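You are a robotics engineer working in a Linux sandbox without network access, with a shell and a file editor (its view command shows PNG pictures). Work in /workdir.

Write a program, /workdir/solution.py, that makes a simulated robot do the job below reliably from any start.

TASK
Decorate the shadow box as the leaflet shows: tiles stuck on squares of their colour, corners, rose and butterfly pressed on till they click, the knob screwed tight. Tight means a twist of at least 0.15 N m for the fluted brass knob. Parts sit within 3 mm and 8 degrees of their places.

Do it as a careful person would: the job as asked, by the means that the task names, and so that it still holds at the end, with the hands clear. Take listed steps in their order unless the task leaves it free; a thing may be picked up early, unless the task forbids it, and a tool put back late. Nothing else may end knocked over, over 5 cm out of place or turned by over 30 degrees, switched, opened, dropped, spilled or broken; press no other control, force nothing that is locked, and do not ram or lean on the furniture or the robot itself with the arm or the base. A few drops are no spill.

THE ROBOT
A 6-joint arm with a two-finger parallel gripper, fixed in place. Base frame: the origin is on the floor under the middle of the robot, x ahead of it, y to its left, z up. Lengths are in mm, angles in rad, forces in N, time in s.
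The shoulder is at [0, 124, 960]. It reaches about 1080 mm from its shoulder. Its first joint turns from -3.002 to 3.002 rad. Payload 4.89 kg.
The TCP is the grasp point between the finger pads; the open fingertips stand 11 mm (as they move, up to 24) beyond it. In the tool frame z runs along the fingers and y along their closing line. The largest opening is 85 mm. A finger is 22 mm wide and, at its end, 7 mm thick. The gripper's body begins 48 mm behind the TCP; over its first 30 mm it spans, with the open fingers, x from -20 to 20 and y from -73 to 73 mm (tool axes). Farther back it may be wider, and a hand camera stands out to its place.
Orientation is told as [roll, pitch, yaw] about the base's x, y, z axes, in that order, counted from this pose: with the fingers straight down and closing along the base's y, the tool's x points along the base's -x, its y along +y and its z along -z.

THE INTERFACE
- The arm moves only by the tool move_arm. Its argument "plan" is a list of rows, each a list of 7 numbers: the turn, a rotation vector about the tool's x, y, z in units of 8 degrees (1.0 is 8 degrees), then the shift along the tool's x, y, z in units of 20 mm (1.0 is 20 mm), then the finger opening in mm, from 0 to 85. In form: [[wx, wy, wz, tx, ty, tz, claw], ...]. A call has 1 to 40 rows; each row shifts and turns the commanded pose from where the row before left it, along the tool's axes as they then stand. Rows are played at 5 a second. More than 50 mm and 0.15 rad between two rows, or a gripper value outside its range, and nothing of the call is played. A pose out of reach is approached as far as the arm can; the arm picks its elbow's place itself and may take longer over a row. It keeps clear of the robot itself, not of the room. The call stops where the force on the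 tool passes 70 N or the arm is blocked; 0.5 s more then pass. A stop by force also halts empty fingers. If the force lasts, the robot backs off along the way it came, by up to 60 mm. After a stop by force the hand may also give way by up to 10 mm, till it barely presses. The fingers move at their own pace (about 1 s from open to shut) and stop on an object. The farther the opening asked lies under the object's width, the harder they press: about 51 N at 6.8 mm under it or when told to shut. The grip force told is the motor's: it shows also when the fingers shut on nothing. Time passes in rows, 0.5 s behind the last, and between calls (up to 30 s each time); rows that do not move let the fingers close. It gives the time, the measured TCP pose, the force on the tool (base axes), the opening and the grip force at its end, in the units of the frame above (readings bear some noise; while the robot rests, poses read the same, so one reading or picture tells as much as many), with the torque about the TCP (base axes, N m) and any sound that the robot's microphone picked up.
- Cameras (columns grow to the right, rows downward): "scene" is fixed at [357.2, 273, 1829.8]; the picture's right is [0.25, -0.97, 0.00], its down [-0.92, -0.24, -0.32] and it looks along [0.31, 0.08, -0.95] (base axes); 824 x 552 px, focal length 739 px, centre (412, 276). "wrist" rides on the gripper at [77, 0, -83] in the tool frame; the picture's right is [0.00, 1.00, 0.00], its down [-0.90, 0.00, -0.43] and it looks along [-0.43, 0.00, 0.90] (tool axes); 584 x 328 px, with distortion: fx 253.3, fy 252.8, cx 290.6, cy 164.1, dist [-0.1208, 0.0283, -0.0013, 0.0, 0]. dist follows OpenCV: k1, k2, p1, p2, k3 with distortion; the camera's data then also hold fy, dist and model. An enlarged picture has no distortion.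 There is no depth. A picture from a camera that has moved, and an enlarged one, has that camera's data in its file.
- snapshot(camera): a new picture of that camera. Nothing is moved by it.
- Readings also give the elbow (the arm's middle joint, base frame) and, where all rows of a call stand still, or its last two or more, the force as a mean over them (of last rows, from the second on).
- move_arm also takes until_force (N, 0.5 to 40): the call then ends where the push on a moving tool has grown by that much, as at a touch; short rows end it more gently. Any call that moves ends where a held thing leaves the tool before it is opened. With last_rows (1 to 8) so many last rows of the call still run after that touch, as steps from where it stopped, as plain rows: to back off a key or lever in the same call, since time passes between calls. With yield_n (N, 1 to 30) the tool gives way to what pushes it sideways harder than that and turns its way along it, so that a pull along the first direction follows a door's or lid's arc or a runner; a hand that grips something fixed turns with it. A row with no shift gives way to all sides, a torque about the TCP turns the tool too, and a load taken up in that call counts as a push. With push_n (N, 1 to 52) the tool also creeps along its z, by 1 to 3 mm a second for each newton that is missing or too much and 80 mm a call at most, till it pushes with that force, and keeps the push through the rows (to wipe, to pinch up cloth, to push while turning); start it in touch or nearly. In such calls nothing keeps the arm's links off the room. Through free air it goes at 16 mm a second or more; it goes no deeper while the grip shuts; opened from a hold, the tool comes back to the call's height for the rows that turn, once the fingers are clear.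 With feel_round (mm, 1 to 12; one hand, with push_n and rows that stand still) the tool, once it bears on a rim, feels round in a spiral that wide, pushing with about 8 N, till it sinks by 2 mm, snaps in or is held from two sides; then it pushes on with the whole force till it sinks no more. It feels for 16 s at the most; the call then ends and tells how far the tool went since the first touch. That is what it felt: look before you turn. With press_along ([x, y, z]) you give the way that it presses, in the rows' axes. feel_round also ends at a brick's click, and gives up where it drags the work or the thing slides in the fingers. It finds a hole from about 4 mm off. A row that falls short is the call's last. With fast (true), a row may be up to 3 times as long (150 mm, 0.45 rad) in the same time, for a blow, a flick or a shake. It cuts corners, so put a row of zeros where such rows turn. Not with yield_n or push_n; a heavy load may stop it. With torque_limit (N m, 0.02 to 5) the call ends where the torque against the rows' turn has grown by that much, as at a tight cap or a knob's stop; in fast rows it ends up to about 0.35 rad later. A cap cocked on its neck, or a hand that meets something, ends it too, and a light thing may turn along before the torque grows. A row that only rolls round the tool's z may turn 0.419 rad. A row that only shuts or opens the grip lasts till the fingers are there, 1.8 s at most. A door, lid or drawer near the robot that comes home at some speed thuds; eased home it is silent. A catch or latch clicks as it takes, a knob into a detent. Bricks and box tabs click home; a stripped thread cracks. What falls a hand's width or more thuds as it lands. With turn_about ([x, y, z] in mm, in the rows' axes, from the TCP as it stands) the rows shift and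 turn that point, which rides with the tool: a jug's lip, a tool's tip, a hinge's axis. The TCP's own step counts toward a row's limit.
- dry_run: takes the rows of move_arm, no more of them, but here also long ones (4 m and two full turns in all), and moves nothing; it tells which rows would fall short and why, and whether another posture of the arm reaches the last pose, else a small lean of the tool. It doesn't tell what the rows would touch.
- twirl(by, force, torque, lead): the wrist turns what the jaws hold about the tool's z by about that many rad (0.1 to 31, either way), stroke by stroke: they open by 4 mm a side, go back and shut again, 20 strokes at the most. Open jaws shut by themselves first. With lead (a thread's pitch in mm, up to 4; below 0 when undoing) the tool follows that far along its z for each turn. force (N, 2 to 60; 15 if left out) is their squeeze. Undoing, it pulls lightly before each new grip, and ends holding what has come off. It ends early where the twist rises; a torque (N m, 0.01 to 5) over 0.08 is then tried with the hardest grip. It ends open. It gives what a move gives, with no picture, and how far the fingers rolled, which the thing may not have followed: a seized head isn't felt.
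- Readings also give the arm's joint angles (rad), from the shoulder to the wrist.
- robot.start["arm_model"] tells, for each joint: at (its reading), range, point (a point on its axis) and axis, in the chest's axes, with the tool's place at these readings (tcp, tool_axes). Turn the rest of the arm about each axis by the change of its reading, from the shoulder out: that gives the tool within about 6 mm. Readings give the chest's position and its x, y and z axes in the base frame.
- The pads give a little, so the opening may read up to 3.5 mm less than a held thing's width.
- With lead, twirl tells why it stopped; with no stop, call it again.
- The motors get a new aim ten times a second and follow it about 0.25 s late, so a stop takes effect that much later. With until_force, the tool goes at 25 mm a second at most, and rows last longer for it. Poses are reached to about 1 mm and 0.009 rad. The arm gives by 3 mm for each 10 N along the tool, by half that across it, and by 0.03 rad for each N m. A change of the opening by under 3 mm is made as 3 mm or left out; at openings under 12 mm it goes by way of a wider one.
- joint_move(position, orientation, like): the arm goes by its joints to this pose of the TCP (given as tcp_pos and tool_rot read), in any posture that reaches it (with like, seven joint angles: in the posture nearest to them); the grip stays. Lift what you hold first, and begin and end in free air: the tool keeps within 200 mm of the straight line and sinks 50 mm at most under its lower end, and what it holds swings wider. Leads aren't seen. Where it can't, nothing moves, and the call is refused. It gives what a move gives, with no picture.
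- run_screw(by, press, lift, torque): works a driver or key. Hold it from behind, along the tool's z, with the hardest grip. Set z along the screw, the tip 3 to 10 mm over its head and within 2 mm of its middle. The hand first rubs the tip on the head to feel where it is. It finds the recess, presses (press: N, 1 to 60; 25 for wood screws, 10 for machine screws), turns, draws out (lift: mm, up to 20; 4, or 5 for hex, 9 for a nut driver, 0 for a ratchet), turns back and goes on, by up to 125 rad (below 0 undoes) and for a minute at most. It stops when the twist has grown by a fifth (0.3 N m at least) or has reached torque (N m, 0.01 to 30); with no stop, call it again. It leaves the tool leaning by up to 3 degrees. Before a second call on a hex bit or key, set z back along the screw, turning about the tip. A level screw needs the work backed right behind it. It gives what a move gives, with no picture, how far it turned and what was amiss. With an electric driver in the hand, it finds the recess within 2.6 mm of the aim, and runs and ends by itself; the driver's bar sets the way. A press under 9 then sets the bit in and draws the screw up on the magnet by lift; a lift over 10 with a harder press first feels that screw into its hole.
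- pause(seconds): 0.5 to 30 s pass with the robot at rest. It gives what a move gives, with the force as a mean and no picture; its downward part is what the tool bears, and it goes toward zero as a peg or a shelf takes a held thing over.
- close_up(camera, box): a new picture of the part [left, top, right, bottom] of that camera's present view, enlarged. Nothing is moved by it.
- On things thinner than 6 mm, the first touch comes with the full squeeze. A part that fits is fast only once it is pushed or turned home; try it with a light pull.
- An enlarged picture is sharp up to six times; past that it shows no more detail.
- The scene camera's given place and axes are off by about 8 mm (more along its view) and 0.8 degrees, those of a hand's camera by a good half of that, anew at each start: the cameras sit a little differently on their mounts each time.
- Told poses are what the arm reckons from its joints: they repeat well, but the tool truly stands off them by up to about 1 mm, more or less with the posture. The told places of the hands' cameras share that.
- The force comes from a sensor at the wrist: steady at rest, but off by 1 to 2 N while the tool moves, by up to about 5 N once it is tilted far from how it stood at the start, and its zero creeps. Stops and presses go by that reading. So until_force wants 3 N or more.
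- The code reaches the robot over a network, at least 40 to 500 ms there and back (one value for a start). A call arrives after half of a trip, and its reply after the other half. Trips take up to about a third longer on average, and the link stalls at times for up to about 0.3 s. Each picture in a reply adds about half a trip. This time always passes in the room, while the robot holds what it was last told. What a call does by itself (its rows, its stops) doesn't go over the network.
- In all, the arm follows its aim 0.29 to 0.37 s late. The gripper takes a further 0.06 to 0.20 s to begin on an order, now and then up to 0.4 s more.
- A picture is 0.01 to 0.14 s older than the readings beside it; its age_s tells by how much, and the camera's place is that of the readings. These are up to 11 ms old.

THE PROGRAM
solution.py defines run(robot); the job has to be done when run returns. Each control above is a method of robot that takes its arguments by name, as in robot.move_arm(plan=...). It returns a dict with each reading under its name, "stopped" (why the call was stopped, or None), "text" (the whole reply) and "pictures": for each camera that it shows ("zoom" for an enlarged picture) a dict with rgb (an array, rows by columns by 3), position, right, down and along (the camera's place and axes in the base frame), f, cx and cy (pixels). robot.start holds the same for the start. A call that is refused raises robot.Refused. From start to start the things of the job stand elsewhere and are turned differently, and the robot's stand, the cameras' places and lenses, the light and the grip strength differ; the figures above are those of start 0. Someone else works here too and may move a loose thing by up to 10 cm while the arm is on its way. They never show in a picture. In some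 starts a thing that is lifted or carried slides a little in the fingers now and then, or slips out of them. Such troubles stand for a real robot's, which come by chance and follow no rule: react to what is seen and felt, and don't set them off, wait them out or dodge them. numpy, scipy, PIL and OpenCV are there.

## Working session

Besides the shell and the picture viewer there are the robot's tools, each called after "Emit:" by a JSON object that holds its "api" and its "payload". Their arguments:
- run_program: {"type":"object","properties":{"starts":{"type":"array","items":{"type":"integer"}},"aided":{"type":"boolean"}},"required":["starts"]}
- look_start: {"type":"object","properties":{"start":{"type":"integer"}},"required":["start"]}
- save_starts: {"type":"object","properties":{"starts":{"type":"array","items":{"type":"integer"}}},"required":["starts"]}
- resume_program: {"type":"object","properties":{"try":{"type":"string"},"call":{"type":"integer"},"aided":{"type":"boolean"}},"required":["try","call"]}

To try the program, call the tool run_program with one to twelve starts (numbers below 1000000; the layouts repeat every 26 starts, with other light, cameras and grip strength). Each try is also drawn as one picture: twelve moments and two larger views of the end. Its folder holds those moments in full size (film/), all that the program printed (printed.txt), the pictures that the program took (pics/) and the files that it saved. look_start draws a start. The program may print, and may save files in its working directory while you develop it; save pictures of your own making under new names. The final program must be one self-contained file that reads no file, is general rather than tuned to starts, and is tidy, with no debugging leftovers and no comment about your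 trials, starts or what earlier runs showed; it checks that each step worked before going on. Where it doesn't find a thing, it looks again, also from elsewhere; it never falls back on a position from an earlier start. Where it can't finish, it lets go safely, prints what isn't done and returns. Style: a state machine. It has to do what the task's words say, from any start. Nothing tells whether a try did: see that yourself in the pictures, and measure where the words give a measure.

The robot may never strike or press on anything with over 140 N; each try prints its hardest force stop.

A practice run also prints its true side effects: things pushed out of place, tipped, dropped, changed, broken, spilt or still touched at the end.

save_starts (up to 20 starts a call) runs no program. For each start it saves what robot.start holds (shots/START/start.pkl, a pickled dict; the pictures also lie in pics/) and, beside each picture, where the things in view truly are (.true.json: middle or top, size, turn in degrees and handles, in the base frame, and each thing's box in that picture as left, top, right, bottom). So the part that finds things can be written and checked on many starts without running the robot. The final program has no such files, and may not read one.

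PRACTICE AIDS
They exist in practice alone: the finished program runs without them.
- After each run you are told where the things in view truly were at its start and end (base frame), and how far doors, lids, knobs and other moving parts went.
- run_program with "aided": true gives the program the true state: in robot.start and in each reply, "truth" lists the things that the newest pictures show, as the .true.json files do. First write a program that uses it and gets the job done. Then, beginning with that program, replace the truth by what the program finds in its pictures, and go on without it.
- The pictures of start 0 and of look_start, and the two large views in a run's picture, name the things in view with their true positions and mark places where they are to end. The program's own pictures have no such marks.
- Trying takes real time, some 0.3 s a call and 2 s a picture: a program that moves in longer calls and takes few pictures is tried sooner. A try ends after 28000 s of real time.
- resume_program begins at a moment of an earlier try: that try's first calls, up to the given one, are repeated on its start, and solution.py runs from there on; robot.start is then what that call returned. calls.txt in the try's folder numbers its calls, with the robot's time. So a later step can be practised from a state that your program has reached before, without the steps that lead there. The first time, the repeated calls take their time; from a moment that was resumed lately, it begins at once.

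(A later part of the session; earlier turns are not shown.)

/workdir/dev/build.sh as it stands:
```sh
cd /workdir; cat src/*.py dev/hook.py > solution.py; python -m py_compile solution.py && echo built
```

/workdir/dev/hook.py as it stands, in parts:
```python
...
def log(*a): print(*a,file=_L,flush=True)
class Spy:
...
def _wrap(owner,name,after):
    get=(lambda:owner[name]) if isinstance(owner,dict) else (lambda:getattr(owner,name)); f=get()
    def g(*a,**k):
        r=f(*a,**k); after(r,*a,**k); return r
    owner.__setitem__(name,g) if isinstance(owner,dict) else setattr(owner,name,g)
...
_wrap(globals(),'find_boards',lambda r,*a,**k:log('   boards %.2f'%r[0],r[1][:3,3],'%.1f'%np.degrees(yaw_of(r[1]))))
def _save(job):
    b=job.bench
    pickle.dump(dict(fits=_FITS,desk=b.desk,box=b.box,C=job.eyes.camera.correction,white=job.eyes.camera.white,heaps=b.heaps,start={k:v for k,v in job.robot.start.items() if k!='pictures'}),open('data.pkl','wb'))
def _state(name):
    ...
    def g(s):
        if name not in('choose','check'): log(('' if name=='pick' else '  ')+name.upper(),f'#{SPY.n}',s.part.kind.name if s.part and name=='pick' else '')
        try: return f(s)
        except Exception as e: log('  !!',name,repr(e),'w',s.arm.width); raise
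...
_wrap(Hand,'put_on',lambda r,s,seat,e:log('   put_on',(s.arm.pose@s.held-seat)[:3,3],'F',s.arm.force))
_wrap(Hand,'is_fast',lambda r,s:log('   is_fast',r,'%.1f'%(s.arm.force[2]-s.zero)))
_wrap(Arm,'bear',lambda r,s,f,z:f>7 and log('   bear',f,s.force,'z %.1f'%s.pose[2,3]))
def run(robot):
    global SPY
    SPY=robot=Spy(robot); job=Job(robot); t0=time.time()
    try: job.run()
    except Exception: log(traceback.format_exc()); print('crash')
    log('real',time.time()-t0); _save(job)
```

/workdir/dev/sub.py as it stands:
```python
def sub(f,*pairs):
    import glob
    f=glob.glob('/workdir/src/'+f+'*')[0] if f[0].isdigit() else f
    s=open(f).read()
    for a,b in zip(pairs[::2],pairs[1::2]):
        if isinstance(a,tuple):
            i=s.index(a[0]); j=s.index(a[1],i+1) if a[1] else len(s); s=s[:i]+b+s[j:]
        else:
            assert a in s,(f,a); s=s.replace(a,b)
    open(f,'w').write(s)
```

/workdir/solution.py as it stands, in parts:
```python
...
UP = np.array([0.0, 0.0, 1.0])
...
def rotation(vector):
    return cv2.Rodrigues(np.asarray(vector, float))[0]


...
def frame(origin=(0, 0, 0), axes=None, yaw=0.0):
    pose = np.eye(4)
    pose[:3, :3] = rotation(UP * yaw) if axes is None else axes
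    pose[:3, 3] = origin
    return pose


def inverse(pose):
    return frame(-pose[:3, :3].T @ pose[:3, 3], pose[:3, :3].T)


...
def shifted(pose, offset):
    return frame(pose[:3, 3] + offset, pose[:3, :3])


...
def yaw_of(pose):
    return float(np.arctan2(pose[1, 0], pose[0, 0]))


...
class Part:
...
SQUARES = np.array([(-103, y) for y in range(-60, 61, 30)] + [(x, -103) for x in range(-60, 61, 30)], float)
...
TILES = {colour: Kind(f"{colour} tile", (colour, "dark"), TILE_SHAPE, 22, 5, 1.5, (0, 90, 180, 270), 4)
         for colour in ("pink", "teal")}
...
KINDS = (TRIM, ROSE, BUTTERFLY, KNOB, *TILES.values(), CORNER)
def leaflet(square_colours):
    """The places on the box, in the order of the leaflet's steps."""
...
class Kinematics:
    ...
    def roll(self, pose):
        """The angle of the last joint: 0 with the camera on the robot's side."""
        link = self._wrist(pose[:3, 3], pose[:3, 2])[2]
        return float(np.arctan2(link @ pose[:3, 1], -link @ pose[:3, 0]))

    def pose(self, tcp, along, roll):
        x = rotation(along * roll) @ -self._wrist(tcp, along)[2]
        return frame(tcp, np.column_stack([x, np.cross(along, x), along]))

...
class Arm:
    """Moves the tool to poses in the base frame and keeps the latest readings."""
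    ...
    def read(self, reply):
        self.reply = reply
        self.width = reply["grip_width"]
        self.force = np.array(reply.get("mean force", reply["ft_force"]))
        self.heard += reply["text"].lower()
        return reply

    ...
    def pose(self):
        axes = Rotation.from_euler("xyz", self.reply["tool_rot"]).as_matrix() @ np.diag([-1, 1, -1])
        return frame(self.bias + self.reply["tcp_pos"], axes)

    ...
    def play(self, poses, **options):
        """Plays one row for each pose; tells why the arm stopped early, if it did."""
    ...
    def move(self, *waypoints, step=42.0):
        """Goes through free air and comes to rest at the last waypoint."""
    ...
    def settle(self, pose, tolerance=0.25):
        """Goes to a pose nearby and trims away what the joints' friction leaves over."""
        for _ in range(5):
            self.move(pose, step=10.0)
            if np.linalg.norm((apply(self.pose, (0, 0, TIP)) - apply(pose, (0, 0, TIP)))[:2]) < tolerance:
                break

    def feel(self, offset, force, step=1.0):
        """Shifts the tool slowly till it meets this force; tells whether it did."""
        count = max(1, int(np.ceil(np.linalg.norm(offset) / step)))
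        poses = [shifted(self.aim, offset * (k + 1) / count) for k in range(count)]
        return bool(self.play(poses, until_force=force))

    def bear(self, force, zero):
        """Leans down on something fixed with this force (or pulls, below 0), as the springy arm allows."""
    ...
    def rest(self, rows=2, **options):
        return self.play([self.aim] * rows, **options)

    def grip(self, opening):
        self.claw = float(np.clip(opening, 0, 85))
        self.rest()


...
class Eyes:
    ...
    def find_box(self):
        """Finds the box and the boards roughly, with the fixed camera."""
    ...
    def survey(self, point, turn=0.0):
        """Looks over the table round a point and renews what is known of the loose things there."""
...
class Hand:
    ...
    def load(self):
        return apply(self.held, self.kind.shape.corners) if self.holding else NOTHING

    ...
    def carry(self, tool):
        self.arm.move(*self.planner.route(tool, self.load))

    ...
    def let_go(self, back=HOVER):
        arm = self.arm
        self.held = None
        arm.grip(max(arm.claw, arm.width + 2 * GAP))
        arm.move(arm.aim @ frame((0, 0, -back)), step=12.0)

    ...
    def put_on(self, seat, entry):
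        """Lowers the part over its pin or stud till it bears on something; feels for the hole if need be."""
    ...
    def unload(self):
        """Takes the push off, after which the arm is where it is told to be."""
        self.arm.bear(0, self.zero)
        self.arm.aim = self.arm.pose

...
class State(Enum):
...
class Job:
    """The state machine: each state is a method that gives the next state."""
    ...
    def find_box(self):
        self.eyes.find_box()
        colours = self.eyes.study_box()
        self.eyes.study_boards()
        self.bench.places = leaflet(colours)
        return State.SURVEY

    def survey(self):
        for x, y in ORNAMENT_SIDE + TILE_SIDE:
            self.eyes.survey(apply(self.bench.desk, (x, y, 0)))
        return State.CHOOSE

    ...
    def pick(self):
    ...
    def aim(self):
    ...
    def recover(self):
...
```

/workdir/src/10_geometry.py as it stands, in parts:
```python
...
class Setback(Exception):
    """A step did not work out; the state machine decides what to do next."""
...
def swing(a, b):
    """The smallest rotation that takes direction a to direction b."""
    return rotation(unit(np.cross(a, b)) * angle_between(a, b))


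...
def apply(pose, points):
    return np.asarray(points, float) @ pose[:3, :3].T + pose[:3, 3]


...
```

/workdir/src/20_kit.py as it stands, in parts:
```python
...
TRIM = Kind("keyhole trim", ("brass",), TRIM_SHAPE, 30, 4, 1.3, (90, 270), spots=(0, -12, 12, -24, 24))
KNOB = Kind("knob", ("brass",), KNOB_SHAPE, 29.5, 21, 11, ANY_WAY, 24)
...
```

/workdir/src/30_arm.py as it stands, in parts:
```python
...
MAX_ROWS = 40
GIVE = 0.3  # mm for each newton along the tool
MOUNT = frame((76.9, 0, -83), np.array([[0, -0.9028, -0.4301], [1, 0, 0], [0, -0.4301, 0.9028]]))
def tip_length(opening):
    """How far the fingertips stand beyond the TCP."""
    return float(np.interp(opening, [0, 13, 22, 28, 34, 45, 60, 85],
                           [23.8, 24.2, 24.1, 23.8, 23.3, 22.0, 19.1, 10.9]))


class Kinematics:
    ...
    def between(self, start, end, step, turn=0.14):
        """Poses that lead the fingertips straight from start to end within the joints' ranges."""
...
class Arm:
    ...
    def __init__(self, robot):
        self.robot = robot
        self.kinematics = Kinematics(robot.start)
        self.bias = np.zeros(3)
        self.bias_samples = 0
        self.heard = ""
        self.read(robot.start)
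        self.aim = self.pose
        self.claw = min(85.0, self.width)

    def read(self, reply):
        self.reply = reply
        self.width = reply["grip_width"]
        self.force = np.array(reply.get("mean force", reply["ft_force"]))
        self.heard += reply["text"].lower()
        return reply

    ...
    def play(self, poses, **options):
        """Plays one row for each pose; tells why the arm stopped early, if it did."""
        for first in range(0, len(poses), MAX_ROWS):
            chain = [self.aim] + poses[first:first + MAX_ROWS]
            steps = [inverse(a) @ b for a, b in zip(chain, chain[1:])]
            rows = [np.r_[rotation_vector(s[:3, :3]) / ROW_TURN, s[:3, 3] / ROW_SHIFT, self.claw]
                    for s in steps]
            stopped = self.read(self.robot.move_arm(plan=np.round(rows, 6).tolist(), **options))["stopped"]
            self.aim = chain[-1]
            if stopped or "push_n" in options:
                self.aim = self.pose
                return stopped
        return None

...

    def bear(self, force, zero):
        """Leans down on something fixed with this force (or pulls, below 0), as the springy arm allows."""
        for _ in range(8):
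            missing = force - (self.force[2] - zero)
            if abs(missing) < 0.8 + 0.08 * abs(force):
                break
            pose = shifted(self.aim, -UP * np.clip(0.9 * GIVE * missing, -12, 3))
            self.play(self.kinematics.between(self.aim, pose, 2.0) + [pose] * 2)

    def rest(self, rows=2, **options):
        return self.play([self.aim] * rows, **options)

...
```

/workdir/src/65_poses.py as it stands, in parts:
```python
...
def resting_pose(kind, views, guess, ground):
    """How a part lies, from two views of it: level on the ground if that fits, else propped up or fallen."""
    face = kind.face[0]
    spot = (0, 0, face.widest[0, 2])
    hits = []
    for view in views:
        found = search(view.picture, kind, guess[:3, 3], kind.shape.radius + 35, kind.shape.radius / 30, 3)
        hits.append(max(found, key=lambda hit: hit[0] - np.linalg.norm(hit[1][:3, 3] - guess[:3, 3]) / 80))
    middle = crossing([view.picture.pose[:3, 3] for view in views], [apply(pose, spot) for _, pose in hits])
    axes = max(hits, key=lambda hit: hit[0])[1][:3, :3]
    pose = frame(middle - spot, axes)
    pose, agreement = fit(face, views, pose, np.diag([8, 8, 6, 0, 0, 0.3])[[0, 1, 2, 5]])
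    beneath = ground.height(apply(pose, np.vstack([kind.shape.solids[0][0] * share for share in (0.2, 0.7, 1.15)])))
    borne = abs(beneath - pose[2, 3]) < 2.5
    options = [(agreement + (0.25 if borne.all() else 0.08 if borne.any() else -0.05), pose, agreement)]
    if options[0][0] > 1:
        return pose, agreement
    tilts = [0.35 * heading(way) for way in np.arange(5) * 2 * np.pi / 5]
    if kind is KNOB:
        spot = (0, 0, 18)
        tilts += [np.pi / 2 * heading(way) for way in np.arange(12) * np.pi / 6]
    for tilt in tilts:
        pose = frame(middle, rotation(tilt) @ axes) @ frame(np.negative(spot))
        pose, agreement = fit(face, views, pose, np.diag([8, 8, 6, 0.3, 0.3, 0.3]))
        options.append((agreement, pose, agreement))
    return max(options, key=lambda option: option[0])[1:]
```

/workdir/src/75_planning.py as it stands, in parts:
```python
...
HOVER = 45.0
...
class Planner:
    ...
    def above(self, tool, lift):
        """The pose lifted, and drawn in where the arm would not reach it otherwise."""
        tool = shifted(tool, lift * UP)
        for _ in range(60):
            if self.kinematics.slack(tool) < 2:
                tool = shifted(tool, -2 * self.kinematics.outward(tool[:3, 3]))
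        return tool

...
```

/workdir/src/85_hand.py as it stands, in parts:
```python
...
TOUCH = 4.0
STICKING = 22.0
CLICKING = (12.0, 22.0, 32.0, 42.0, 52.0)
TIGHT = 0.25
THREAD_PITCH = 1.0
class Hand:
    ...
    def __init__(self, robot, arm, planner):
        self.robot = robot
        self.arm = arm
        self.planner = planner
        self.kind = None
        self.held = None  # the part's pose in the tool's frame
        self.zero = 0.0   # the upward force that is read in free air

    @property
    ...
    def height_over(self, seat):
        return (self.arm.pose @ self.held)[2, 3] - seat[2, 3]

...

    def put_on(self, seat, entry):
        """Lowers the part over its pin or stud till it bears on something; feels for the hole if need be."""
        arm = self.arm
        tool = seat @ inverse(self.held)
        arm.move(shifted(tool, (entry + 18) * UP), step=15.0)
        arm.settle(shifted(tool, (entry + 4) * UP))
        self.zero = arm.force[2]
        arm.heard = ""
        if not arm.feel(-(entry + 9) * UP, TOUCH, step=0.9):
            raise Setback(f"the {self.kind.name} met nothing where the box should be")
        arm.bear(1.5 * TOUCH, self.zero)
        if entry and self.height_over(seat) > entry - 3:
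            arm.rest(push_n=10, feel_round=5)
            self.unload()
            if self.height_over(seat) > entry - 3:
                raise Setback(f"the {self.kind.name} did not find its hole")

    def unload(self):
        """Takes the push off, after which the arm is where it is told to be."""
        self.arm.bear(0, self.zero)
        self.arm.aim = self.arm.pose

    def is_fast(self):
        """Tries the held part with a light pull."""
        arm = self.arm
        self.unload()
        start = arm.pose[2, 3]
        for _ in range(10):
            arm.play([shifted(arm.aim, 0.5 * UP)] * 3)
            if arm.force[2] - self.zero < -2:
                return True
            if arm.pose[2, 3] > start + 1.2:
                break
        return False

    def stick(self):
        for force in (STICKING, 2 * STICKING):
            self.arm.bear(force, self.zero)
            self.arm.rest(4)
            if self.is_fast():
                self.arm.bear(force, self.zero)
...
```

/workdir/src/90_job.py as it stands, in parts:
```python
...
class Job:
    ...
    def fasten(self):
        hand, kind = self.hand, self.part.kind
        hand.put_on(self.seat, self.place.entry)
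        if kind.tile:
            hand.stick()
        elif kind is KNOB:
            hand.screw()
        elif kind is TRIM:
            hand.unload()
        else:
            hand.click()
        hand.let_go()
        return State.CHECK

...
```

```bash
cd /workdir; cat $(ls -d runs/* | tail -1)/log.txt | cut -c1-400
```

```text
   bear 18 [-4.59  0.22 17.23] z 792.5
   #14 pause {'seconds': 2} z792.5 F [-4.63, 0.24, 17.32] M [0.18, 0.2, 0.02] w 21.9 
9 0 [('gessoe', [610.0, -34.0, 758.0], 98.0, 0), ('pink p', [703.0, 40.0, 771.0], 98.0, 0)]
 pull 793.5:-0.7 793.4:-0.6 794.3:-0.4 795.3:-0.3 795.2:-0.3 796.4:-0.0
   bear 18 [-2.78 -0.62 17.36] z 792.3
   #37 pause {'seconds': 2} z792.4 F [-2.82, -0.66, 17.44] M [-0.09, 0.15, -0.01] w 21.9 
9 180 [('gessoe', [610.0, -34.0, 758.0], 98.0, 0), ('pink p', [704.0, 40.0, 770.0], -82.0, 0)]
 pull 792.4:-0.1 793.5:-0.9 794.3:-0.7 794.2:-0.8 795.3:-0.8 796.2:-0.7
   bear 18 [-4.53  1.48 17.43] z 792.4
   #55 pause {'seconds': 2} z792.4 F [-4.55, 1.43, 17.68] M [0.0, 0.23, -0.01] w 21.9 
7 0 [('gessoe', [610.0, -34.0, 758.0], 98.0, 0), ('pink p', [712.0, -20.0, 771.0], 99.0, 0)]
 pull 792.5:0.0 793.4:0.3 794.3:0.0 795.3:0.4 795.3:0.5 796.2:0.4
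   bear 18 [-3.61  0.86 15.19] z 792.3
   #74 pause {'seconds': 2} z792.3 F [-3.61, 0.9, 15.19] M [0.08, 0.23, 0.02] w 21.9 
5 0 [('gessoe', [610.0, -34.0, 758.0], 98.0, 0), ('pink p', [721.0, -79.0, 770.0], 99.0, 0)]
 pull 792.3:0.4 793.3:0.3 794.3:0.1 794.3:0.2 795.1:-0.1 796.4:-0.4
   bear 18 [-3.88  1.76 17.03] z 792.5
   #95 pause {'seconds': 2} z792.5 F [-3.93, 1.79, 17.09] M [0.14, 0.15, -0.01] w 21.9 
3 0 [('gessoe', [610.0, -34.0, 758.0], 98.0, 0), ('pink p', [596.0, -142.0, 770.0], 98.0, 0)]
 pull 792.5:0.3 793.2:0.2 794.2:-0.1 794.2:-0.1 795.5:-0.2 796.3:-0.2
   bear 18 [-3.74  0.98 16.13] z 792.3
   #115 pause {'seconds': 2} z792.3 F [-3.96, 0.94, 16.39] M [0.25, 0.08, -0.01] w 21.9 
1 0 [('gessoe', [610.0, -34.0, 758.0], 98.0, 0), ('pink p', [656.0, -133.0, 770.0], 98.0, 0)]
 pull 793.6:0.4 793.6:0.4 794.4:0.4 795.3:0.1 796.5:0.1 796.4:0.0
```

```bash
cd /workdir; grep -n "^==\|SETBACK" runs/010_start1/log.txt; tail -3 runs/010_start1/calls.txt; sed -n 76,86p runs/010_start1/calls.txt
cat > dev/x2.py <<'E'
def run(robot):
    global SPY
    d=pickle.load(open('/workdir/runs/012_start1/data.pkl','rb'))
    SPY=robot=Spy(robot)
    now=robot.move_arm(plan=[[0,0,0,0,0,0,40]]*2)
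    robot.start=dict(d['start']); arm=Arm(robot); arm.read(now); arm.aim=arm.pose; arm.claw=33; box=d['box']; K=arm.kinematics
    def tr(tag):
        robot.snapshot(camera='wrist')
        ts=[t for t in SPY.truth if 'centre' in t and (np.linalg.norm(np.array(t['centre'])-box[:3,3])<150)]
        log(tag,[(t['name'][:6],t['centre'],t['yaw'],t['tilt']) for t in ts]); return ts
    arm.move(shifted(arm.aim,60*UP),K.pose(box[:3,3]+250*UP,-UP,0)); robot.pause(seconds=30)
    for t in tr('start'):
        if 'tile' not in t['name']: continue
        tools=[frame(np.array(t['centre'])+22.5*UP,rotation(UP*(yaw_of(box)+k*np.pi/2))@np.diag([-1,1,-1])) for k in range(4)]
        home=min(tools,key=lambda T:abs(K.roll(T)))
        arm.move(shifted(home,40*UP),home,step=20); out=[]; arm.rest(4); z=arm.force
        for i in range(26):
            arm.play([arm.aim@frame((0,0.4,0))]*5); out.append('%.1f:%.1f'%((inverse(home)@arm.pose)[1,3],(arm.force-z)@home[:3,1]))
        log(' '.join(out)); tr('pushed'); arm.move(home,shifted(home,50*UP))
E
cat src/*.py dev/hook.py dev/x2.py > solution.py
```

```text
9:== pink tile 25
23:== teal tile 52
36:SETBACK the arm did not get there (it fell short)
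37:== corner 80
40:SETBACK the corner has moved
41:== corner 88
43:SETBACK no corner lies where one seemed to
44:== keyhole trim 94
58:== rose 121
62:SETBACK the fingers missed the rose
63:== butterfly 133
85:SETBACK the arm did not get there (it fell short)
86:== knob 165
193 475.5 s move_arm
194 477.7 s move_arm
195 477.9 s close_up
76 162.6 s move_arm
77 165.2 s move_arm
78 167.3 s move_arm
79 168.8 s move_arm
80 170.6 s move_arm
81 174.9 s move_arm
82 175.1 s close_up
83 178.2 s move_arm
84 178.5 s close_up
85 183.4 s move_arm
86 183.6 s close_up
```

Emit:
{"api": "resume_program", "payload": {"try": "010_start1", "call": 84, "aided": true}}

```text
start 1: the program ran to its end; ended at 333 s after 64 calls; force stops 0; side effects: none; picture: runs/017_start1/film.png
truly, at the start (base frame, mm): gessoed shadow box middle [610.0, -34.0, 758.0], turned 98.0 degrees; teal pearl tile middle [558.0, -219.0, 740.0], turned -31.0 degrees; pink pearl tile middle [517.0, -234.0, 743.0], turned 95.0 degrees; teal pearl tile middle [823.0, -292.0, 734.0], turned -175.0 degrees; pink pearl tile middle [745.0, -425.0, 742.0], turned -80.0 degrees; teal pearl tile middle [746.0, -319.0, 743.0], turned -105.0 degrees; pink pearl tile middle [549.0, -296.0, 743.0], turned -85.0 degrees; teal pearl tile middle [668.0, -244.0, 743.0], turned -173.0 degrees; pink pearl tile middle [496.0, -343.0, 740.0], turned 115.0 degrees; teal pearl tile middle [653.0, -405.0, 743.0], turned 71.0 degrees; pink pearl tile middle [728.0, -376.0, 743.0], turned 142.0 degrees; filigree corner middle [540.0, 290.0, 744.0], turned -90.0 degrees; filigree corner middle [687.0, 254.0, 744.0], turned 72.0 degrees; filigree corner middle [511.0, 367.0, 736.0], turned 113.0 degrees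; filigree corner middle [608.0, 251.0, 744.0], turned 128.0 degrees; brass keyhole trim middle [769.0, 245.0, 742.0], turned 81.0 degrees
truly, at the end (base frame, mm): gessoed shadow box middle [610.0, -34.0, 758.0], turned 98.0 degrees; teal pearl tile middle [558.0, -219.0, 740.0], turned -31.0 degrees; pink pearl tile middle [703.0, 44.0, 770.0], turned 98.0 degrees; teal pearl tile middle [823.0, -292.0, 734.0], turned -175.0 degrees; pink pearl tile middle [746.0, -430.0, 740.0], turned -90.0 degrees; teal pearl tile middle [746.0, -319.0, 743.0], turned -105.0 degrees; pink pearl tile middle [549.0, -297.0, 743.0], turned -85.0 degrees; teal pearl tile middle [716.0, -44.0, 770.0], turned -171.0 degrees; pink pearl tile middle [496.0, -343.0, 740.0], turned 115.0 degrees; teal pearl tile middle [653.0, -405.0, 743.0], turned 71.0 degrees; pink pearl tile middle [728.0, -376.0, 743.0], turned 142.0 degrees; filigree corner middle [540.0, 290.0, 744.0], turned -90.0 degrees; filigree corner middle [687.0, 254.0, 744.0], turned 72.0 degrees; filigree corner middle [511.0, 367.0, 736.0], turned 113.0 degrees; filigree corner middle [608.0, 251.0, 744.0], turned 128.0 degrees; brass keyhole trim middle [769.0, 245.0, 742.0], turned 81.0 degrees
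```

```bash
cd /workdir; cat $(ls -d runs/* | tail -1)/log.txt | cut -c1-400
```

```text
   #3 pause {'seconds': 30} z1016.5 F [0.12, 0.93, -0.57] M [-0.08, 0.01, 0.0] w 33.2 
start [('gessoe', [610.0, -34.0, 758.0], 98.0, 0), ('pink p', [704.0, 40.0, 770.0], 94.0, 0), ('teal p', [716.0, -49.0, 771.0], -172.0, 0)]
0.2:-0.0 1.3:-0.5 1.4:-0.5 1.4:-0.6 2.7:-0.2 2.7:-0.1 2.7:-0.1 3.6:0.1 4.0:-0.0 4.0:-0.0 4.8:0.2 4.8:0.2 5.2:-0.2 5.2:-0.3 6.0:-0.1 6.7:0.2 6.7:0.3 7.5:0.4 7.6:0.4 7.9:0.4 8.8:-0.0 8.9:0.0 8.8:-0.0 10.3:-0.5 10.3:-0.4 10.3:-0.4
pushed [('gessoe', [610.0, -34.0, 758.0], 98.0, 0), ('pink p', [703.0, 44.0, 770.0], 98.0, 0), ('teal p', [716.0, -49.0, 771.0], -172.0, 0)]
0.1:0.0 0.1:0.0 1.5:0.1 1.5:0.0 1.5:0.1 3.1:0.5 3.1:0.5 3.1:0.5 3.1:0.5 3.9:0.4 3.9:0.3 4.9:0.4 5.2:0.2 5.3:0.2 5.4:-1.3 6.5:0.2 7.1:-0.1 7.1:-0.0 7.1:-0.0 8.1:-1.2 8.0:-0.7 8.8:-0.5 9.2:-0.3 9.2:-0.3 9.2:-0.3 10.6:-0.3
pushed [('gessoe', [610.0, -34.0, 758.0], 98.0, 0), ('pink p', [703.0, 44.0, 770.0], 98.0, 0), ('teal p', [716.0, -44.0, 770.0], -171.0, 0)]
```

```bash
cd /workdir; python - <<'E'
exec(open('dev/sub.py').read())
sub('dev/hook.py',"heaps=b.heaps,start=","heaps=b.heaps,snaps=_SNAPS,start=",
"        if name not in('choose','check')","        if name=='choose': _snap(s)\n        if name not in('choose','check')",
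"def _save(job):",'''_SNAPS={}
def _snap(j):
    b=j.bench; a=j.arm
    _SNAPS[SPY.n]=pickle.dumps(dict(desk=b.desk,box=b.box,colours=[p.kind.colours[0] for p in b.places[:10]],done=[p.done for p in b.places],loose=[(p.kind.name,p.pose,p.score) for p in b.loose],heaps=b.heaps,C=j.eyes.camera.correction,white=j.eyes.camera.white,arm={k:getattr(a,k) for k in('bias','bias_samples','aim','claw')},reply={k:v for k,v in a.reply.items() if k!='pictures'},lens={k:(v if k!='rgb' else v.shape) for k,v in j.eyes.camera.lens.items()}))
def _restore(robot):
    import glob
    r,n=open('/workdir/dev/resume.txt').read().split(); d=pickle.load(open(glob.glob(f'/workdir/runs/{r}*/data.pkl')[0],'rb')); s=pickle.loads(d['snaps'][int(n)])
    robot.start=dict(d['start'],pictures=dict(wrist=dict(s['lens'],rgb=np.zeros(s['lens']['rgb'])))); robot.n=int(n)
    j=Job(robot); b=j.bench; b.desk,b.box,b.heaps=s['desk'],s['box'],s['heaps']; b.places=leaflet(s['colours'])
    for p,x in zip(b.places,s['done']): p.done=x
    b.loose=[Part([k for k in KINDS if k.name==n][0],p,sc) for n,p,sc in s['loose']]
    j.eyes.camera.correction,j.eyes.camera.white=s['C'],s['white']; j.arm.read(s['reply']); j.arm.__dict__.update(s['arm'])
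    j.find_box=lambda:State.CHOOSE
    return j
def _save(job):''',
"job=Job(robot); t0","job=_restore(robot) if robot.start['clock']>1 else Job(robot); t0")
E
cat > dev/x3.py <<'E'
def run(robot):
    global SPY
    SPY=robot=Spy(robot); job=Job(robot); arm,hand,bench=job.arm,job.hand,job.bench; K=arm.kinematics
    job.find_box(); job.survey(); box=bench.box
    def tr(tag):
        robot.snapshot(camera='wrist'); a=SPY.truth; robot.snapshot(camera='scene'); 
        b=[t for t in a+SPY.truth if 'gessoed' in t['name']][0]
        log(tag,b['centre'],b['tilt'],sorted({(t['name'][:4],*t['centre'],t['yaw'],t['tilt']) for t in a+SPY.truth if 'pearl' in t['name'] and abs(t['centre'][1]-box[1,3])<160}))
    try:
        for how,colour,xy in [('drop','pink',SQUARES[9]),('touch','teal',SQUARES[8]),('press','pink',SQUARES[7]),('finger','teal',SQUARES[6]),('press','teal',SQUARES[5]),('press','pink',(103,-30))]:
            job.part=max([p for p in bench.loose if p.kind is TILES[colour] and p.pose[1,3]>-415],key=lambda p:p.score); log(how)
            try: job.pick()
            except Setback: job.recover(); job.part=max([p for p in bench.loose if p.kind is TILES[colour]],key=lambda p:p.score); job.pick()
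            seat=min([box@frame((*xy,0),yaw=k*np.pi/2) for k in range(4)],key=lambda s:abs(K.roll(s@inverse(hand.held))-1.3))
            tool=seat@inverse(hand.held); hand.carry(shifted(tool,30*UP))
            if how in('drop','finger'): arm.settle(shifted(tool,1.5*UP))
            else:
                hand.put_on(seat,0)
                if how=='press': arm.bear(20,hand.zero); arm.rest(4)
                hand.unload()
            hand.let_go()
            if how=='finger':
                arm.grip(8); arm.move(shifted(tool,12*UP)); z=arm.force[2]; arm.feel(-12*UP,4); arm.bear(15,z); arm.rest(4); arm.move(shifted(tool,45*UP))
        _snap(job); log('placed at',SPY.n)
        tool=min([box@frame((5,103,5),rotation(UP*k*np.pi)@np.diag([-1,1,-1])) for k in range(2)],key=lambda t:abs(K.roll(t)))
        arm.claw=70; hand.carry(shifted(tool,60*UP)); tr('before'); arm.move(tool,step=10); arm.grip(30)
        hinge=box@frame((0,-127,-36))
        for a in range(10,71,10):
            arm.play([hinge@frame(axes=rotation([np.radians(b),0,0]))@inverse(hinge)@tool for b in list(np.arange(a-9,a+.1,1))+[a]*4]); tr(f'{a} {arm.force}')
    except Exception: log(traceback.format_exc())
    _save(job)
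E
cat src/*.py dev/hook.py dev/x3.py > solution.py
```

```text
(no output)
```

Emit:
{"api": "run_program", "payload": {"starts": [1], "aided": true}}

```text
start 1: the program ran to its end; ended at 408 s after 207 calls; force stops 0; side effects: sb box is still touched; picture: runs/018_start1/film.png
truly, at the start (base frame, mm): gessoed shadow box middle [610.0, -34.0, 758.0], turned 98.0 degrees; teal pearl tile middle [558.0, -219.0, 740.0], turned -31.0 degrees; pink pearl tile middle [517.0, -234.0, 743.0], turned 95.0 degrees; teal pearl tile middle [823.0, -292.0, 734.0], turned -175.0 degrees; pink pearl tile middle [745.0, -425.0, 742.0], turned -80.0 degrees; teal pearl tile middle [746.0, -319.0, 743.0], turned -105.0 degrees; pink pearl tile middle [549.0, -296.0, 743.0], turned -85.0 degrees; teal pearl tile middle [668.0, -244.0, 743.0], turned -173.0 degrees; pink pearl tile middle [496.0, -343.0, 740.0], turned 115.0 degrees; teal pearl tile middle [653.0, -405.0, 743.0], turned 71.0 degrees; pink pearl tile middle [728.0, -376.0, 743.0], turned 142.0 degrees; filigree corner middle [540.0, 290.0, 744.0], turned -90.0 degrees; filigree corner middle [687.0, 254.0, 744.0], turned 72.0 degrees; filigree corner middle [511.0, 367.0, 736.0], turned 113.0 degrees; filigree corner middle [608.0, 251.0, 744.0], turned 128.0 degrees; brass keyhole trim middle [769.0, 245.0, 742.0], turned 81.0 degrees
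truly, at the end (base frame, mm): gessoed shadow box middle [715.0, -19.0, 857.0], turned 98.0 degrees; teal pearl tile middle [558.0, -219.0, 740.0], turned -30.0 degrees; teal pearl tile middle [823.0, -292.0, 734.0], turned -175.0 degrees; pink pearl tile middle [746.0, -430.0, 740.0], turned -90.0 degrees; pink pearl tile middle [549.0, -296.0, 743.0], turned -85.0 degrees; pink pearl tile middle [779.0, 84.0, 745.0], turned 117.0 degrees; teal pearl tile middle [774.0, -72.0, 768.0], turned 8.0 degrees; filigree corner middle [540.0, 290.0, 744.0], turned -90.0 degrees; shadow box leaflet middle [880.0, -44.0, 863.0], turned -90.0 degrees; ornament board middle [641.0, 235.0, 734.0], turned -90.0 degrees; tile board middle [642.0, -325.0, 734.0], turned -90.0 degrees
```

```bash
cd /workdir; grep -v "survey\|fit\[\|boards\|grasp" $(ls -d runs/* | tail -1)/log.txt | sed 's/\.0,/,/g' | cut -c1-330
```

```text
  FIND_BOX #0 
   calibrate 6 [ 3.16  0.95 -4.76] [610.14 -33.92 765.37] yaw 98.38 rms 0.19
  SURVEY #17 
drop
PICK #25 pink tile
   locate[0] #29 pink tile agree 0.92 [ 517.6 -233.3  738.4] tilt 0.0 | truth d [ 0.56  0.74 -0.17] yaw -89.6 tilt 0
   took w 21.9 [ 0.01  0.   25.29]
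touch
PICK #42 teal tile
   locate[2] #46 teal tile agree 0.99 [ 668.9 -243.7  738.7] tilt 0.0 | truth d [0.94 0.34 0.09] yaw 179.7 tilt 0
   took w 21.9 [ 0.04  0.   26.06]
   put_on [0.01 0.08 0.83] F [-2.04  0.36  6.93]
press
PICK #69 pink tile
   locate[4] #73 pink tile agree 1.00 [ 728.4 -374.9  738.5] tilt 0.0 | truth d [ 0.42  1.09 -0.13] yaw -89.9 tilt 0
   took w 21.9 [-0.1  0.  25.8]
   put_on [-0.01  0.73  0.5 ] F [-0.84 -1.    4.2 ]
   bear 20 [-4.39 -0.29 17.35] z 791.6
finger
PICK #98 teal tile
   locate[6] #102 teal tile agree 1.00 [ 747.  -318.   738.6] tilt 0.0 | truth d [ 0.96 -0.05  0.02] yaw 179.6 tilt 0
   took w 21.9 [ 0.35  0.   25.15]
   bear 15 [-3.76  0.87 13.27] z 798.2
press
PICK #121 teal tile
   locate[8] #125 teal tile agree 0.99 [ 653.5 -404.3  738.7] tilt 0.0 | truth d [0.47 0.68 0.12] yaw -0.2 tilt 0
   took w 21.9 [ 0.42  0.   25.34]
   put_on [-0.03 -0.07  0.75] F [-1.2   0.12  4.38]
   bear 20 [-4.68  1.26 17.06] z 791.5
press
PICK #151 pink tile
   locate[10] #155 pink tile agree 1.00 [ 498.7 -342.2  735.7] tilt 23.8 | truth d [ 0.94  0.83 -0.27] yaw -86.1 tilt 24
   took w 21.9 [-1.73  0.   26.57]
   put_on [ 0.31 -0.44  0.17] F [-0.28 -0.19  4.8 ]
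   bear 20 [-4.1   0.59 19.81] z 792.1
placed at 181
before [610, -34, 758.0] 0 [('pink', 625, 73, 770, 8, 0), ('pink', 703, 40, 770, 99, 0), ('pink', 712, -18, 770, 99, 0), ('teal', 707, 11, 771, 99, 0), ('teal', 717, -50, 770, -171, 0), ('teal', 720, -79, 771, 9, 0)]
10 [-1.58 -0.74 -4.89] [617, -33, 778.0] 10 [('pink', 633, 74, 786, 8, 10), ('pink', 710, 41, 773, 99, 10), ('pink', 719, -17, 773, 99, 10), ('teal', 715, 12, 773, 99, 10), ('teal', 724, -48, 773, -171, 10), ('teal', 728, -77, 773, 9, 10)]
20 [-0.97 -1.13 -5.87] [627, -31, 798.0] 20 [('pink', 644, 76, 800, 8, 20), ('pink', 718, 43, 775, 99, 20), ('pink', 727, -16, 775, 99, 20), ('teal', 722, 13, 775, 99, 20), ('teal', 732, -47, 775, -171, 20), ('teal', 735, -76, 775, 9, 20)]
30 [-1.93 -0.66 -5.42] [641, -29, 816.0] 30 [('pink', 658, 78, 812, 8, 30), ('pink', 727, 44, 776, 99, 30), ('pink', 735, -14, 776, 99, 30), ('teal', 731, 14, 776, 99, 30), ('teal', 740, -46, 776, -171, 30), ('teal', 744, -75, 776, 9, 30)]
40 [-3.07  1.04 -4.61] [658, -26, 832.0] 40 [('pink', 714, 86, 788, 9, 40), ('pink', 720, 87, 783, 9, 40), ('pink', 767, 62, 734, 97, 180), ('pink', 774, -11, 740, 90, 145), ('teal', 740, 15, 775, 98, 40), ('teal', 749, -45, 775, -171, 40), ('teal', 752, -74, 775, 8, 40)]
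50 [-3.62 -0.38 -1.98] [677, -24, 844.0] 50 [('pink', 732, 89, 779, 10, 50), ('pink', 767, 62, 734, 97, 180), ('pink', 774, -11, 740, 90, 145), ('teal', 748, 16, 774, 98, 50), ('teal', 757, -44, 773, -171, 50), ('teal', 760, -73, 774, 9, 50)]
60 [-3.39 -0.2   0.45] [698, -21, 853.0] 60 [('pink', 741, 90, 777, 10, 60), ('pink', 767, 62, 734, 97, 180), ('pink', 774, -11, 740, 90, 145), ('teal', 755, 17, 770, 98, 60), ('teal', 764, -43, 770, -171, 60), ('teal', 768, -72, 771, 8, 60)]
70 [-2.2 -1.3  0.2] [715, -19, 857.0] 67 [('pink', 779, 84, 745, 117, 130), ('teal', 774, -72, 768, 8, 67)]
```

```bash
cd /workdir; echo "018 181" > dev/resume.txt
cat > dev/x4.py <<'E'
def run(robot):
    global SPY
    SPY=robot=Spy(robot); job=_restore(robot); arm,hand,bench=job.arm,job.hand,job.bench; K=arm.kinematics; box=bench.box
    try:
        for sq,mode in [(8,'pull'),(6,'side'),(5,'side')]:
            home=min([box@frame((*SQUARES[sq],26.5),rotation(UP*(k*np.pi))@np.diag([-1,1,-1])) for k in range(2)],key=lambda T:abs(K.roll(T)))
            arm.claw=31; hand.carry(shifted(home,30*UP)); arm.settle(home); arm.rest(4); z=arm.force; out=[]
            if mode=='pull':
                arm.grip(12); out.append(str(arm.force-z))
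                for i in range(12):
                    arm.play([shifted(arm.aim,0.5*UP)]*4); out.append('%.1f:%.1f'%(arm.pose[2,3],arm.force[2]-z[2]))
            else:
                for i in range(26):
                    arm.play([arm.aim@frame((0,0.4,0))]*5); out.append('%.1f:%.1f'%((inverse(home)@arm.pose)[1,3],(arm.force-z)@home[:3,1]))
            log(sq,mode,' '.join(out)); arm.move(home); arm.grip(31); arm.move(shifted(home,40*UP))
    except Exception: log(traceback.format_exc())
E
cat src/*.py dev/hook.py dev/x4.py > solution.py
```

```text
(no output)
```

Emit:
{"api": "resume_program", "payload": {"try": "018_start1", "call": 181, "aided": true}}

```text
start 1: the program ran to its end; ended at 537 s after 91 calls; force stops 0; side effects: none; picture: runs/019_start1/film.png
truly, at the start (base frame, mm): gessoed shadow box middle [610.0, -34.0, 758.0], turned 98.0 degrees; teal pearl tile middle [558.0, -219.0, 740.0], turned -31.0 degrees; pink pearl tile middle [517.0, -234.0, 743.0], turned 95.0 degrees; teal pearl tile middle [823.0, -292.0, 734.0], turned -175.0 degrees; pink pearl tile middle [745.0, -425.0, 742.0], turned -80.0 degrees; teal pearl tile middle [746.0, -319.0, 743.0], turned -105.0 degrees; pink pearl tile middle [549.0, -296.0, 743.0], turned -85.0 degrees; teal pearl tile middle [668.0, -244.0, 743.0], turned -173.0 degrees; pink pearl tile middle [496.0, -343.0, 740.0], turned 115.0 degrees; teal pearl tile middle [653.0, -405.0, 743.0], turned 71.0 degrees; pink pearl tile middle [728.0, -376.0, 743.0], turned 142.0 degrees; filigree corner middle [540.0, 290.0, 744.0], turned -90.0 degrees; filigree corner middle [687.0, 254.0, 744.0], turned 72.0 degrees; filigree corner middle [511.0, 367.0, 736.0], turned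 113.0 degrees; filigree corner middle [608.0, 251.0, 744.0], turned 128.0 degrees; brass keyhole trim middle [769.0, 245.0, 742.0], turned 81.0 degrees
truly, at the end (base frame, mm): gessoed shadow box middle [610.0, -34.0, 758.0], turned 98.0 degrees; teal pearl tile middle [558.0, -219.0, 740.0], turned -30.0 degrees; pink pearl tile middle [703.0, 40.0, 770.0], turned 99.0 degrees; teal pearl tile middle [823.0, -292.0, 734.0], turned -175.0 degrees; pink pearl tile middle [746.0, -430.0, 740.0], turned -90.0 degrees; teal pearl tile middle [720.0, -49.0, 770.0], turned -172.0 degrees; pink pearl tile middle [549.0, -296.0, 743.0], turned -85.0 degrees; teal pearl tile middle [708.0, 11.0, 770.0], turned 98.0 degrees; pink pearl tile middle [625.0, 73.0, 770.0], turned 8.0 degrees; teal pearl tile middle [725.0, -78.0, 770.0], turned 8.0 degrees; pink pearl tile middle [712.0, -18.0, 770.0], turned 99.0 degrees; filigree corner middle [540.0, 290.0, 744.0], turned -90.0 degrees; filigree corner middle [511.0, 367.0, 736.0], turned 113.0 degrees; filigree corner middle [608.0, 251.0, 744.0], turned 128.0 degrees; fluted brass knob middle [632.0, 179.0, 754.0], turned -70.0 degrees; shadow box leaflet middle [878.0, -44.0, 863.0], turned -90.0 degrees
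```

```bash
cd /workdir; cat $(ls -d runs/* | tail -1)/log.txt | cut -c1-400
```

```text
8 pull [ 0.   -0.36  0.09] 792.4:-0.2 792.3:-0.2 793.3:-0.2 793.3:-0.2 794.2:-0.4 794.2:-0.5 795.1:-0.6 795.0:-0.6 796.1:-0.5 796.1:-0.6 797.2:-0.6 797.2:-0.5
6 side 0.6:0.0 0.6:-0.0 1.1:0.5 1.9:0.3 1.9:0.3 1.9:0.3 3.0:0.7 3.0:0.8 3.0:0.8 4.3:0.3 4.3:0.3 4.3:0.3 4.8:-0.2 4.9:-1.7 4.9:-1.8 5.1:-3.8 5.2:-3.9 5.2:-4.4 7.8:-0.7 7.8:-0.3 7.8:-0.3 9.0:-0.8 9.0:-0.9 9.0:-0.9 9.4:-3.6 9.4:-3.6
5 side -0.2:0.0 0.9:-0.6 1.0:-0.7 0.9:-0.7 1.7:-0.5 2.3:-0.3 2.3:-0.3 3.0:0.1 3.5:-0.1 3.5:-0.2 3.5:-0.2 4.4:0.1 5.3:-0.6 5.2:-0.1 5.8:-0.1 5.8:-0.2 6.4:-1.9 7.3:-0.1 7.3:-0.1 7.3:-0.0 8.3:-0.2 8.3:-0.1 8.3:-0.1 9.3:-1.9 9.4:-2.3 10.0:-0.2
```

```bash
cd /workdir; grep -h "commanded pose" runs/010_start1/log.txt | cut -c1-520 | head -4; sed -n 63,110p runs/010_start1/log.txt | sed "s/joints allow a turn about the tool's z of: //" | cut -c1-330
```

```text
   #48 move_arm {'until_force': 4} z793.4 F [0.1, -0.8, -0.5] M [0.16, 0.0, 0.0] w 22.4 joints allow a turn about the tool's z of: [3.142, -2.793] | stopped in row 6: the force on the tool changed by as much as was asked; the commanded pose now lies on the row's line, as far along as the tool got
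   #75 move_arm {'until_force': 4} z791.3 F [0.0, -1.1, 0.9] M [0.19, -0.01, 0.01] w 21.9 joints allow a turn about the tool's z of: [3.491, -2.618] | stopped in row 9: the force on the tool changed by as much as was asked; the commanded pose now lies on the row's line, as far along as the tool got
   #118 move_arm {'until_force': 4} z794.0 F [0.0, 0.5, -0.3] M [-0.09, 0.03, -0.01] w 30.4 joints allow a turn about the tool's z of: [1.92, -4.014] | stopped in row 27: the force on the tool changed by as much as was asked; the commanded pose now lies on the row's line, as far along as the tool got
   #156 move_arm {'until_force': 4} z790.3 F [-0.2, -0.3, -0.7] M [0.04, 0.0, 0.02] w 13.9 joints allow a turn about the tool's z of: [0.349, -5.76] | stopped in row 10: the force on the tool changed by as much as was asked; the commanded pose now lies on the row's line, as far along as the tool got
== butterfly 133
   locate[24] #137 butterfly agree 0.97 [693.5 379.4 729.7] tilt 0.0 
   fit[25] #139 BUTTERFLY_SHAPE agree 0.90 d(tool) [ 0.02 -0.16  0.  ] [0. 0. 0.] 
   #141 move_arm {'until_force': 8} z758.8 F [-1.0, 0.5, 0.0] M [-0.09, -0.15, 0.0] w 23.1 [2.967, -2.967]
   fit[26] #145 BUTTERFLY_SHAPE agree 0.85 d(tool) [ 0.25  0.57 -0.  ] [-0. -0. -0.] 
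   width 13.9 lean 0.1
   fit[27] #147 BOX_TOP agree 0.90 d(tool) [ 0.74 -0.   -0.  ] [-0.  -0.  -0.1] | truth d [0.84 0.21 7.39] yaw 0.5 tilt 0
   fit[28] #148 PIN agree 1.00 d(tool) [-0.28  0.21  0.  ] [0. 0. 0.] 
   fit[29] #149 BUTTERFLY_SHAPE agree 0.84 d(tool) [ 0.08 -0.34  0.  ] [-0. -0. -0.] 
   over height 9.63 xy [0.4  0.49]
   #156 move_arm {'until_force': 4} z790.3 F [-0.2, -0.3, -0.7] M [0.04, 0.0, 0.02] w 13.9 [0.349, -5.76] | stopped in row 10: the force on the tool changed by as much as was asked; the commanded pose now lies on the row's line, as far along as the tool got
   felt height 4.73 xy [-0.1   0.19]
   #157 move_arm {'push_n': 10} z785.9 F [-3.9, 0.49, 5.36] M [0.17, -0.01, 0.02] w 13.9 [0.349, -5.76]
   push 10 height 0.33 xy [-0.43 -0.12]
   #158 move_arm {'push_n': 20} z785.3 F [-9.01, -0.4, 17.3] M [0.16, 0.21, 0.04] w 13.9 [0.349, -5.76] | heard: snap
   push 20 height -0.27 xy [-0.63 -0.01]
   #159 move_arm {'push_n': 30} z785.1 F [-12.21, 0.68, 28.44] M [0.13, 0.23, 0.02] w 13.9 [0.349, -5.76]
   push 30 height -0.47 xy [-0.52 -0.07]
   #160 move_arm {'push_n': 40} z785.0 F [-14.21, 1.98, 37.98] M [0.15, 0.25, 0.02] w 13.9 [0.349, -5.76]
   push 40 height -0.57 xy [-0.49  0.03]
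   #161 move_arm {'push_n': 50} z784.9 F [-14.73, 3.74, 47.89] M [0.29, 0.19, 0.01] w 13.9 [0.349, -5.76]
   push 50 height -0.66 xy [-0.32  0.06]
SETBACK the arm did not get there (it fell short)
== knob 165
   locate[30] #169 knob agree 0.75 [632.8 178.8 737.5] tilt 0.0 
   fit[31] #171 KNOB_SHAPE agree 0.88 d(tool) [ 0.03  0.24 -0.  ] [ 0. -0.  0.] 
   #173 move_arm {'until_force': 8} z772.5 F [0.3, 0.2, -0.1] M [0.01, 0.05, 0.02] w 38.1 [3.142, -2.793]
   fit[32] #177 KNOB_SHAPE agree 0.72 d(tool) [0.04 0.17 0.  ] [ 0. -0.  0.] 
   width 29.2 lean 0.0
   fit[33] #179 BOX_TOP agree 0.82 d(tool) [0.19 0.71 0.  ] [ 0. -0.  0.] | truth d [0.19 0.82 7.39] yaw 0.4 tilt 0
   fit[34] #180 STUD agree 0.69 d(tool) [-0.19  1.24  0.01] [-0.  0. -0.] 
   fit[35] #181 KNOB_SHAPE agree 0.75 d(tool) [0.15 0.17 0.  ] [-0.  0. -0.] 
   over height 17.58 xy [0.31 0.17]
   #188 move_arm {'until_force': 4} z819.5 F [-0.3, -2.5, -2.1] M [0.13, 0.02, 0.0] w 29.2 [3.142, -2.967] | stopped in row 9: the force on the tool changed by as much as was asked; the commanded pose now lies on the row's line, as far along as the tool got
   felt height 12.48 xy [ 0.2  -0.76]
   #189 move_arm {'push_n': 8} z814.3 F [-2.6, -1.69, 5.06] M [0.04, 0.04, 0.0] w 29.2 [3.142, -2.967]
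   pushed height 7.28 xy [ 0.1  -0.76]
   #190 twirl {'by': 6.28, 'force': 20, 'torque': 0.25, 'lead': 1.0} z813.7 F [-0.14, 0.05, -0.65] M [-0.04, 0.0, -0.01] w 42.8 fingers rolled: 6.283 | strokes: 4
   twirl height 6.68 xy [ 0.22 -0.5 ]
   #191 twirl {'by': 6.28, 'force': 20, 'torque': 0.25, 'lead': 1.0} z813.4 F [-0.35, -0.19, -0.46] M [0.04, -0.04, 0.0] w 42.3 fingers rolled: 6.283 | strokes: 4
   twirl height 6.38 xy [ 0.2 -0.6]
   #192 twirl {'by': 6.28, 'force': 20, 'torque': 0.25, 'lead': 1.0} z811.9 F [-0.05, 0.02, -0.58] M [0.0, 0.03, 0.0] w 42.3 fingers rolled: 6.283 | strokes: 4
   twirl height 4.89 xy [ 0.18 -0.71]
   fit[36] #195 KNOB_SHAPE agree 0.76 d(tool) [-2.65 -0.78  0.06] [0. 0. 0.] 
```

```bash
cd /workdir; python - <<'E'
exec(open('dev/sub.py').read())
sub('30',("    def bear(","    def rest("),'''    def tare(self):
        """Takes the force that is read now, in free air, for none."""
        self.zero = self.zero + self.force
        self.force = np.zeros(3)

    def bear(self, push):
        """Leans straight down on something fixed with this force, as the springy arm allows."""
        for _ in range(8):
            excess = self.force - push * UP
            if abs(excess[2]) < 1 + 0.08 * push:
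                break
            pose = shifted(self.aim, np.clip(GIVE * excess, (-1, -1, -8), (1, 1, 8)))
            self.play(self.kinematics.between(self.aim, pose, 2.0) + [pose] * 2)

''',"GIVE = 0.3  # mm for each newton along the tool","GIVE = np.array([0.12, 0.12, 0.3])  # mm for each newton",
'reply["ft_force"]))','reply["ft_force"])) - self.zero','        self.heard = ""\n','        self.zero = np.zeros(3)\n        self.heard = ""\n',
'''            if stopped or "push_n" in options:
                self.aim = self.pose
                return stopped
''','''            if stopped or "push_n" in options:
                self.aim = shifted(self.pose, -GIVE * self.force * ("push_n" in options))
                return stopped
''')
sub('85',("    def put_on(",None),'''    def put_on(self, seat, entry):
        """Lowers the part over its pin or stud till it bears on something; feels for the hole if need be."""
        arm = self.arm
        tool = seat @ inverse(self.held)
        arm.move(shifted(tool, (entry + 18) * UP), step=15.0)
        arm.settle(shifted(tool, (entry + 4) * UP))
        arm.tare()
        arm.heard = ""
        if not arm.feel(-(entry + 9) * UP, TOUCH, step=0.9):
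            raise Setback(f"the {self.kind.name} met nothing where the box should be")
        arm.bear(1.5 * TOUCH)
        if entry and self.height_over(seat) > entry - 3:
            arm.rest(push_n=10, feel_round=5)
            arm.bear(TOUCH)
            if self.height_over(seat) > entry - 3:
                raise Setback(f"the {self.kind.name} did not find its hole")

    def press_on(self, seat):
        """Presses on a part with the shut fingertips, and tells by how much it stands too high."""
        arm = self.arm
        arm.grip(0)
        axes = swing(arm.aim[:3, 2], -UP) @ arm.aim[:3, :3]
        tool = frame(apply(seat, (self.kind.shape.height + tip_length(0)) * UP), axes)
        arm.settle(shifted(tool, 7 * UP), 0.8)
        arm.tare()
        if not arm.feel(-11 * UP, TOUCH, step=1.2):
            raise Setback(f"the {self.kind.name} is not under the fingertips")
        arm.bear(STICKING)
        arm.rest(5)
        excess = arm.pose[2, 3] - tool[2, 3]
        arm.bear(TOUCH)
        arm.move(self.planner.above(tool, HOVER - 15), step=8.0)
        arm.grip(self.kind.width + 30)
        return excess

    def click(self):
        arm = self.arm
        for push in CLICKING:
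            if "snap" not in arm.heard:
                arm.bear(push)
        arm.bear(TOUCH)
        if "snap" not in arm.heard:
            raise Setback(f"the {self.kind.name} does not click")

    def screw(self):
        arm = self.arm
        arm.bear(TOUCH / 2)
        self.held = None
        for _ in range(8):
            reply = arm.read(self.robot.twirl(by=4 * np.pi, force=20, torque=TIGHT, lead=THREAD_PITCH))
            arm.aim, arm.claw = arm.pose, arm.width
            if reply["fingers rolled"] < 4 * np.pi - 0.1:
                return
        raise Setback("the knob does not get tight")

''',"        self.zero = 0.0   # the upward force that is read in free air\n","","STICKING = 22.0","STICKING = 15.0")
sub('90',("        if kind.tile:\n            hand.stick()","        return State.CHECK"),'''        if kind is KNOB:
            hand.screw()
        elif not kind.tile and kind is not TRIM:
            hand.click()
        hand.let_go(20 if kind.tile else HOVER)
        if kind.tile:
            hand.press_on(self.seat)
''')
sub('dev/hook.py',"_wrap(Hand,'is_fast',lambda r,s:log('   is_fast',r,'%.1f'%(s.arm.force[2]-s.zero)))","_wrap(Hand,'press_on',lambda r,s,*a:log('   press_on %.2f'%r))","lambda r,s,f,z:f>7","lambda r,s,f:f>7")
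E
sh dev/build.sh
```

```text
built
```

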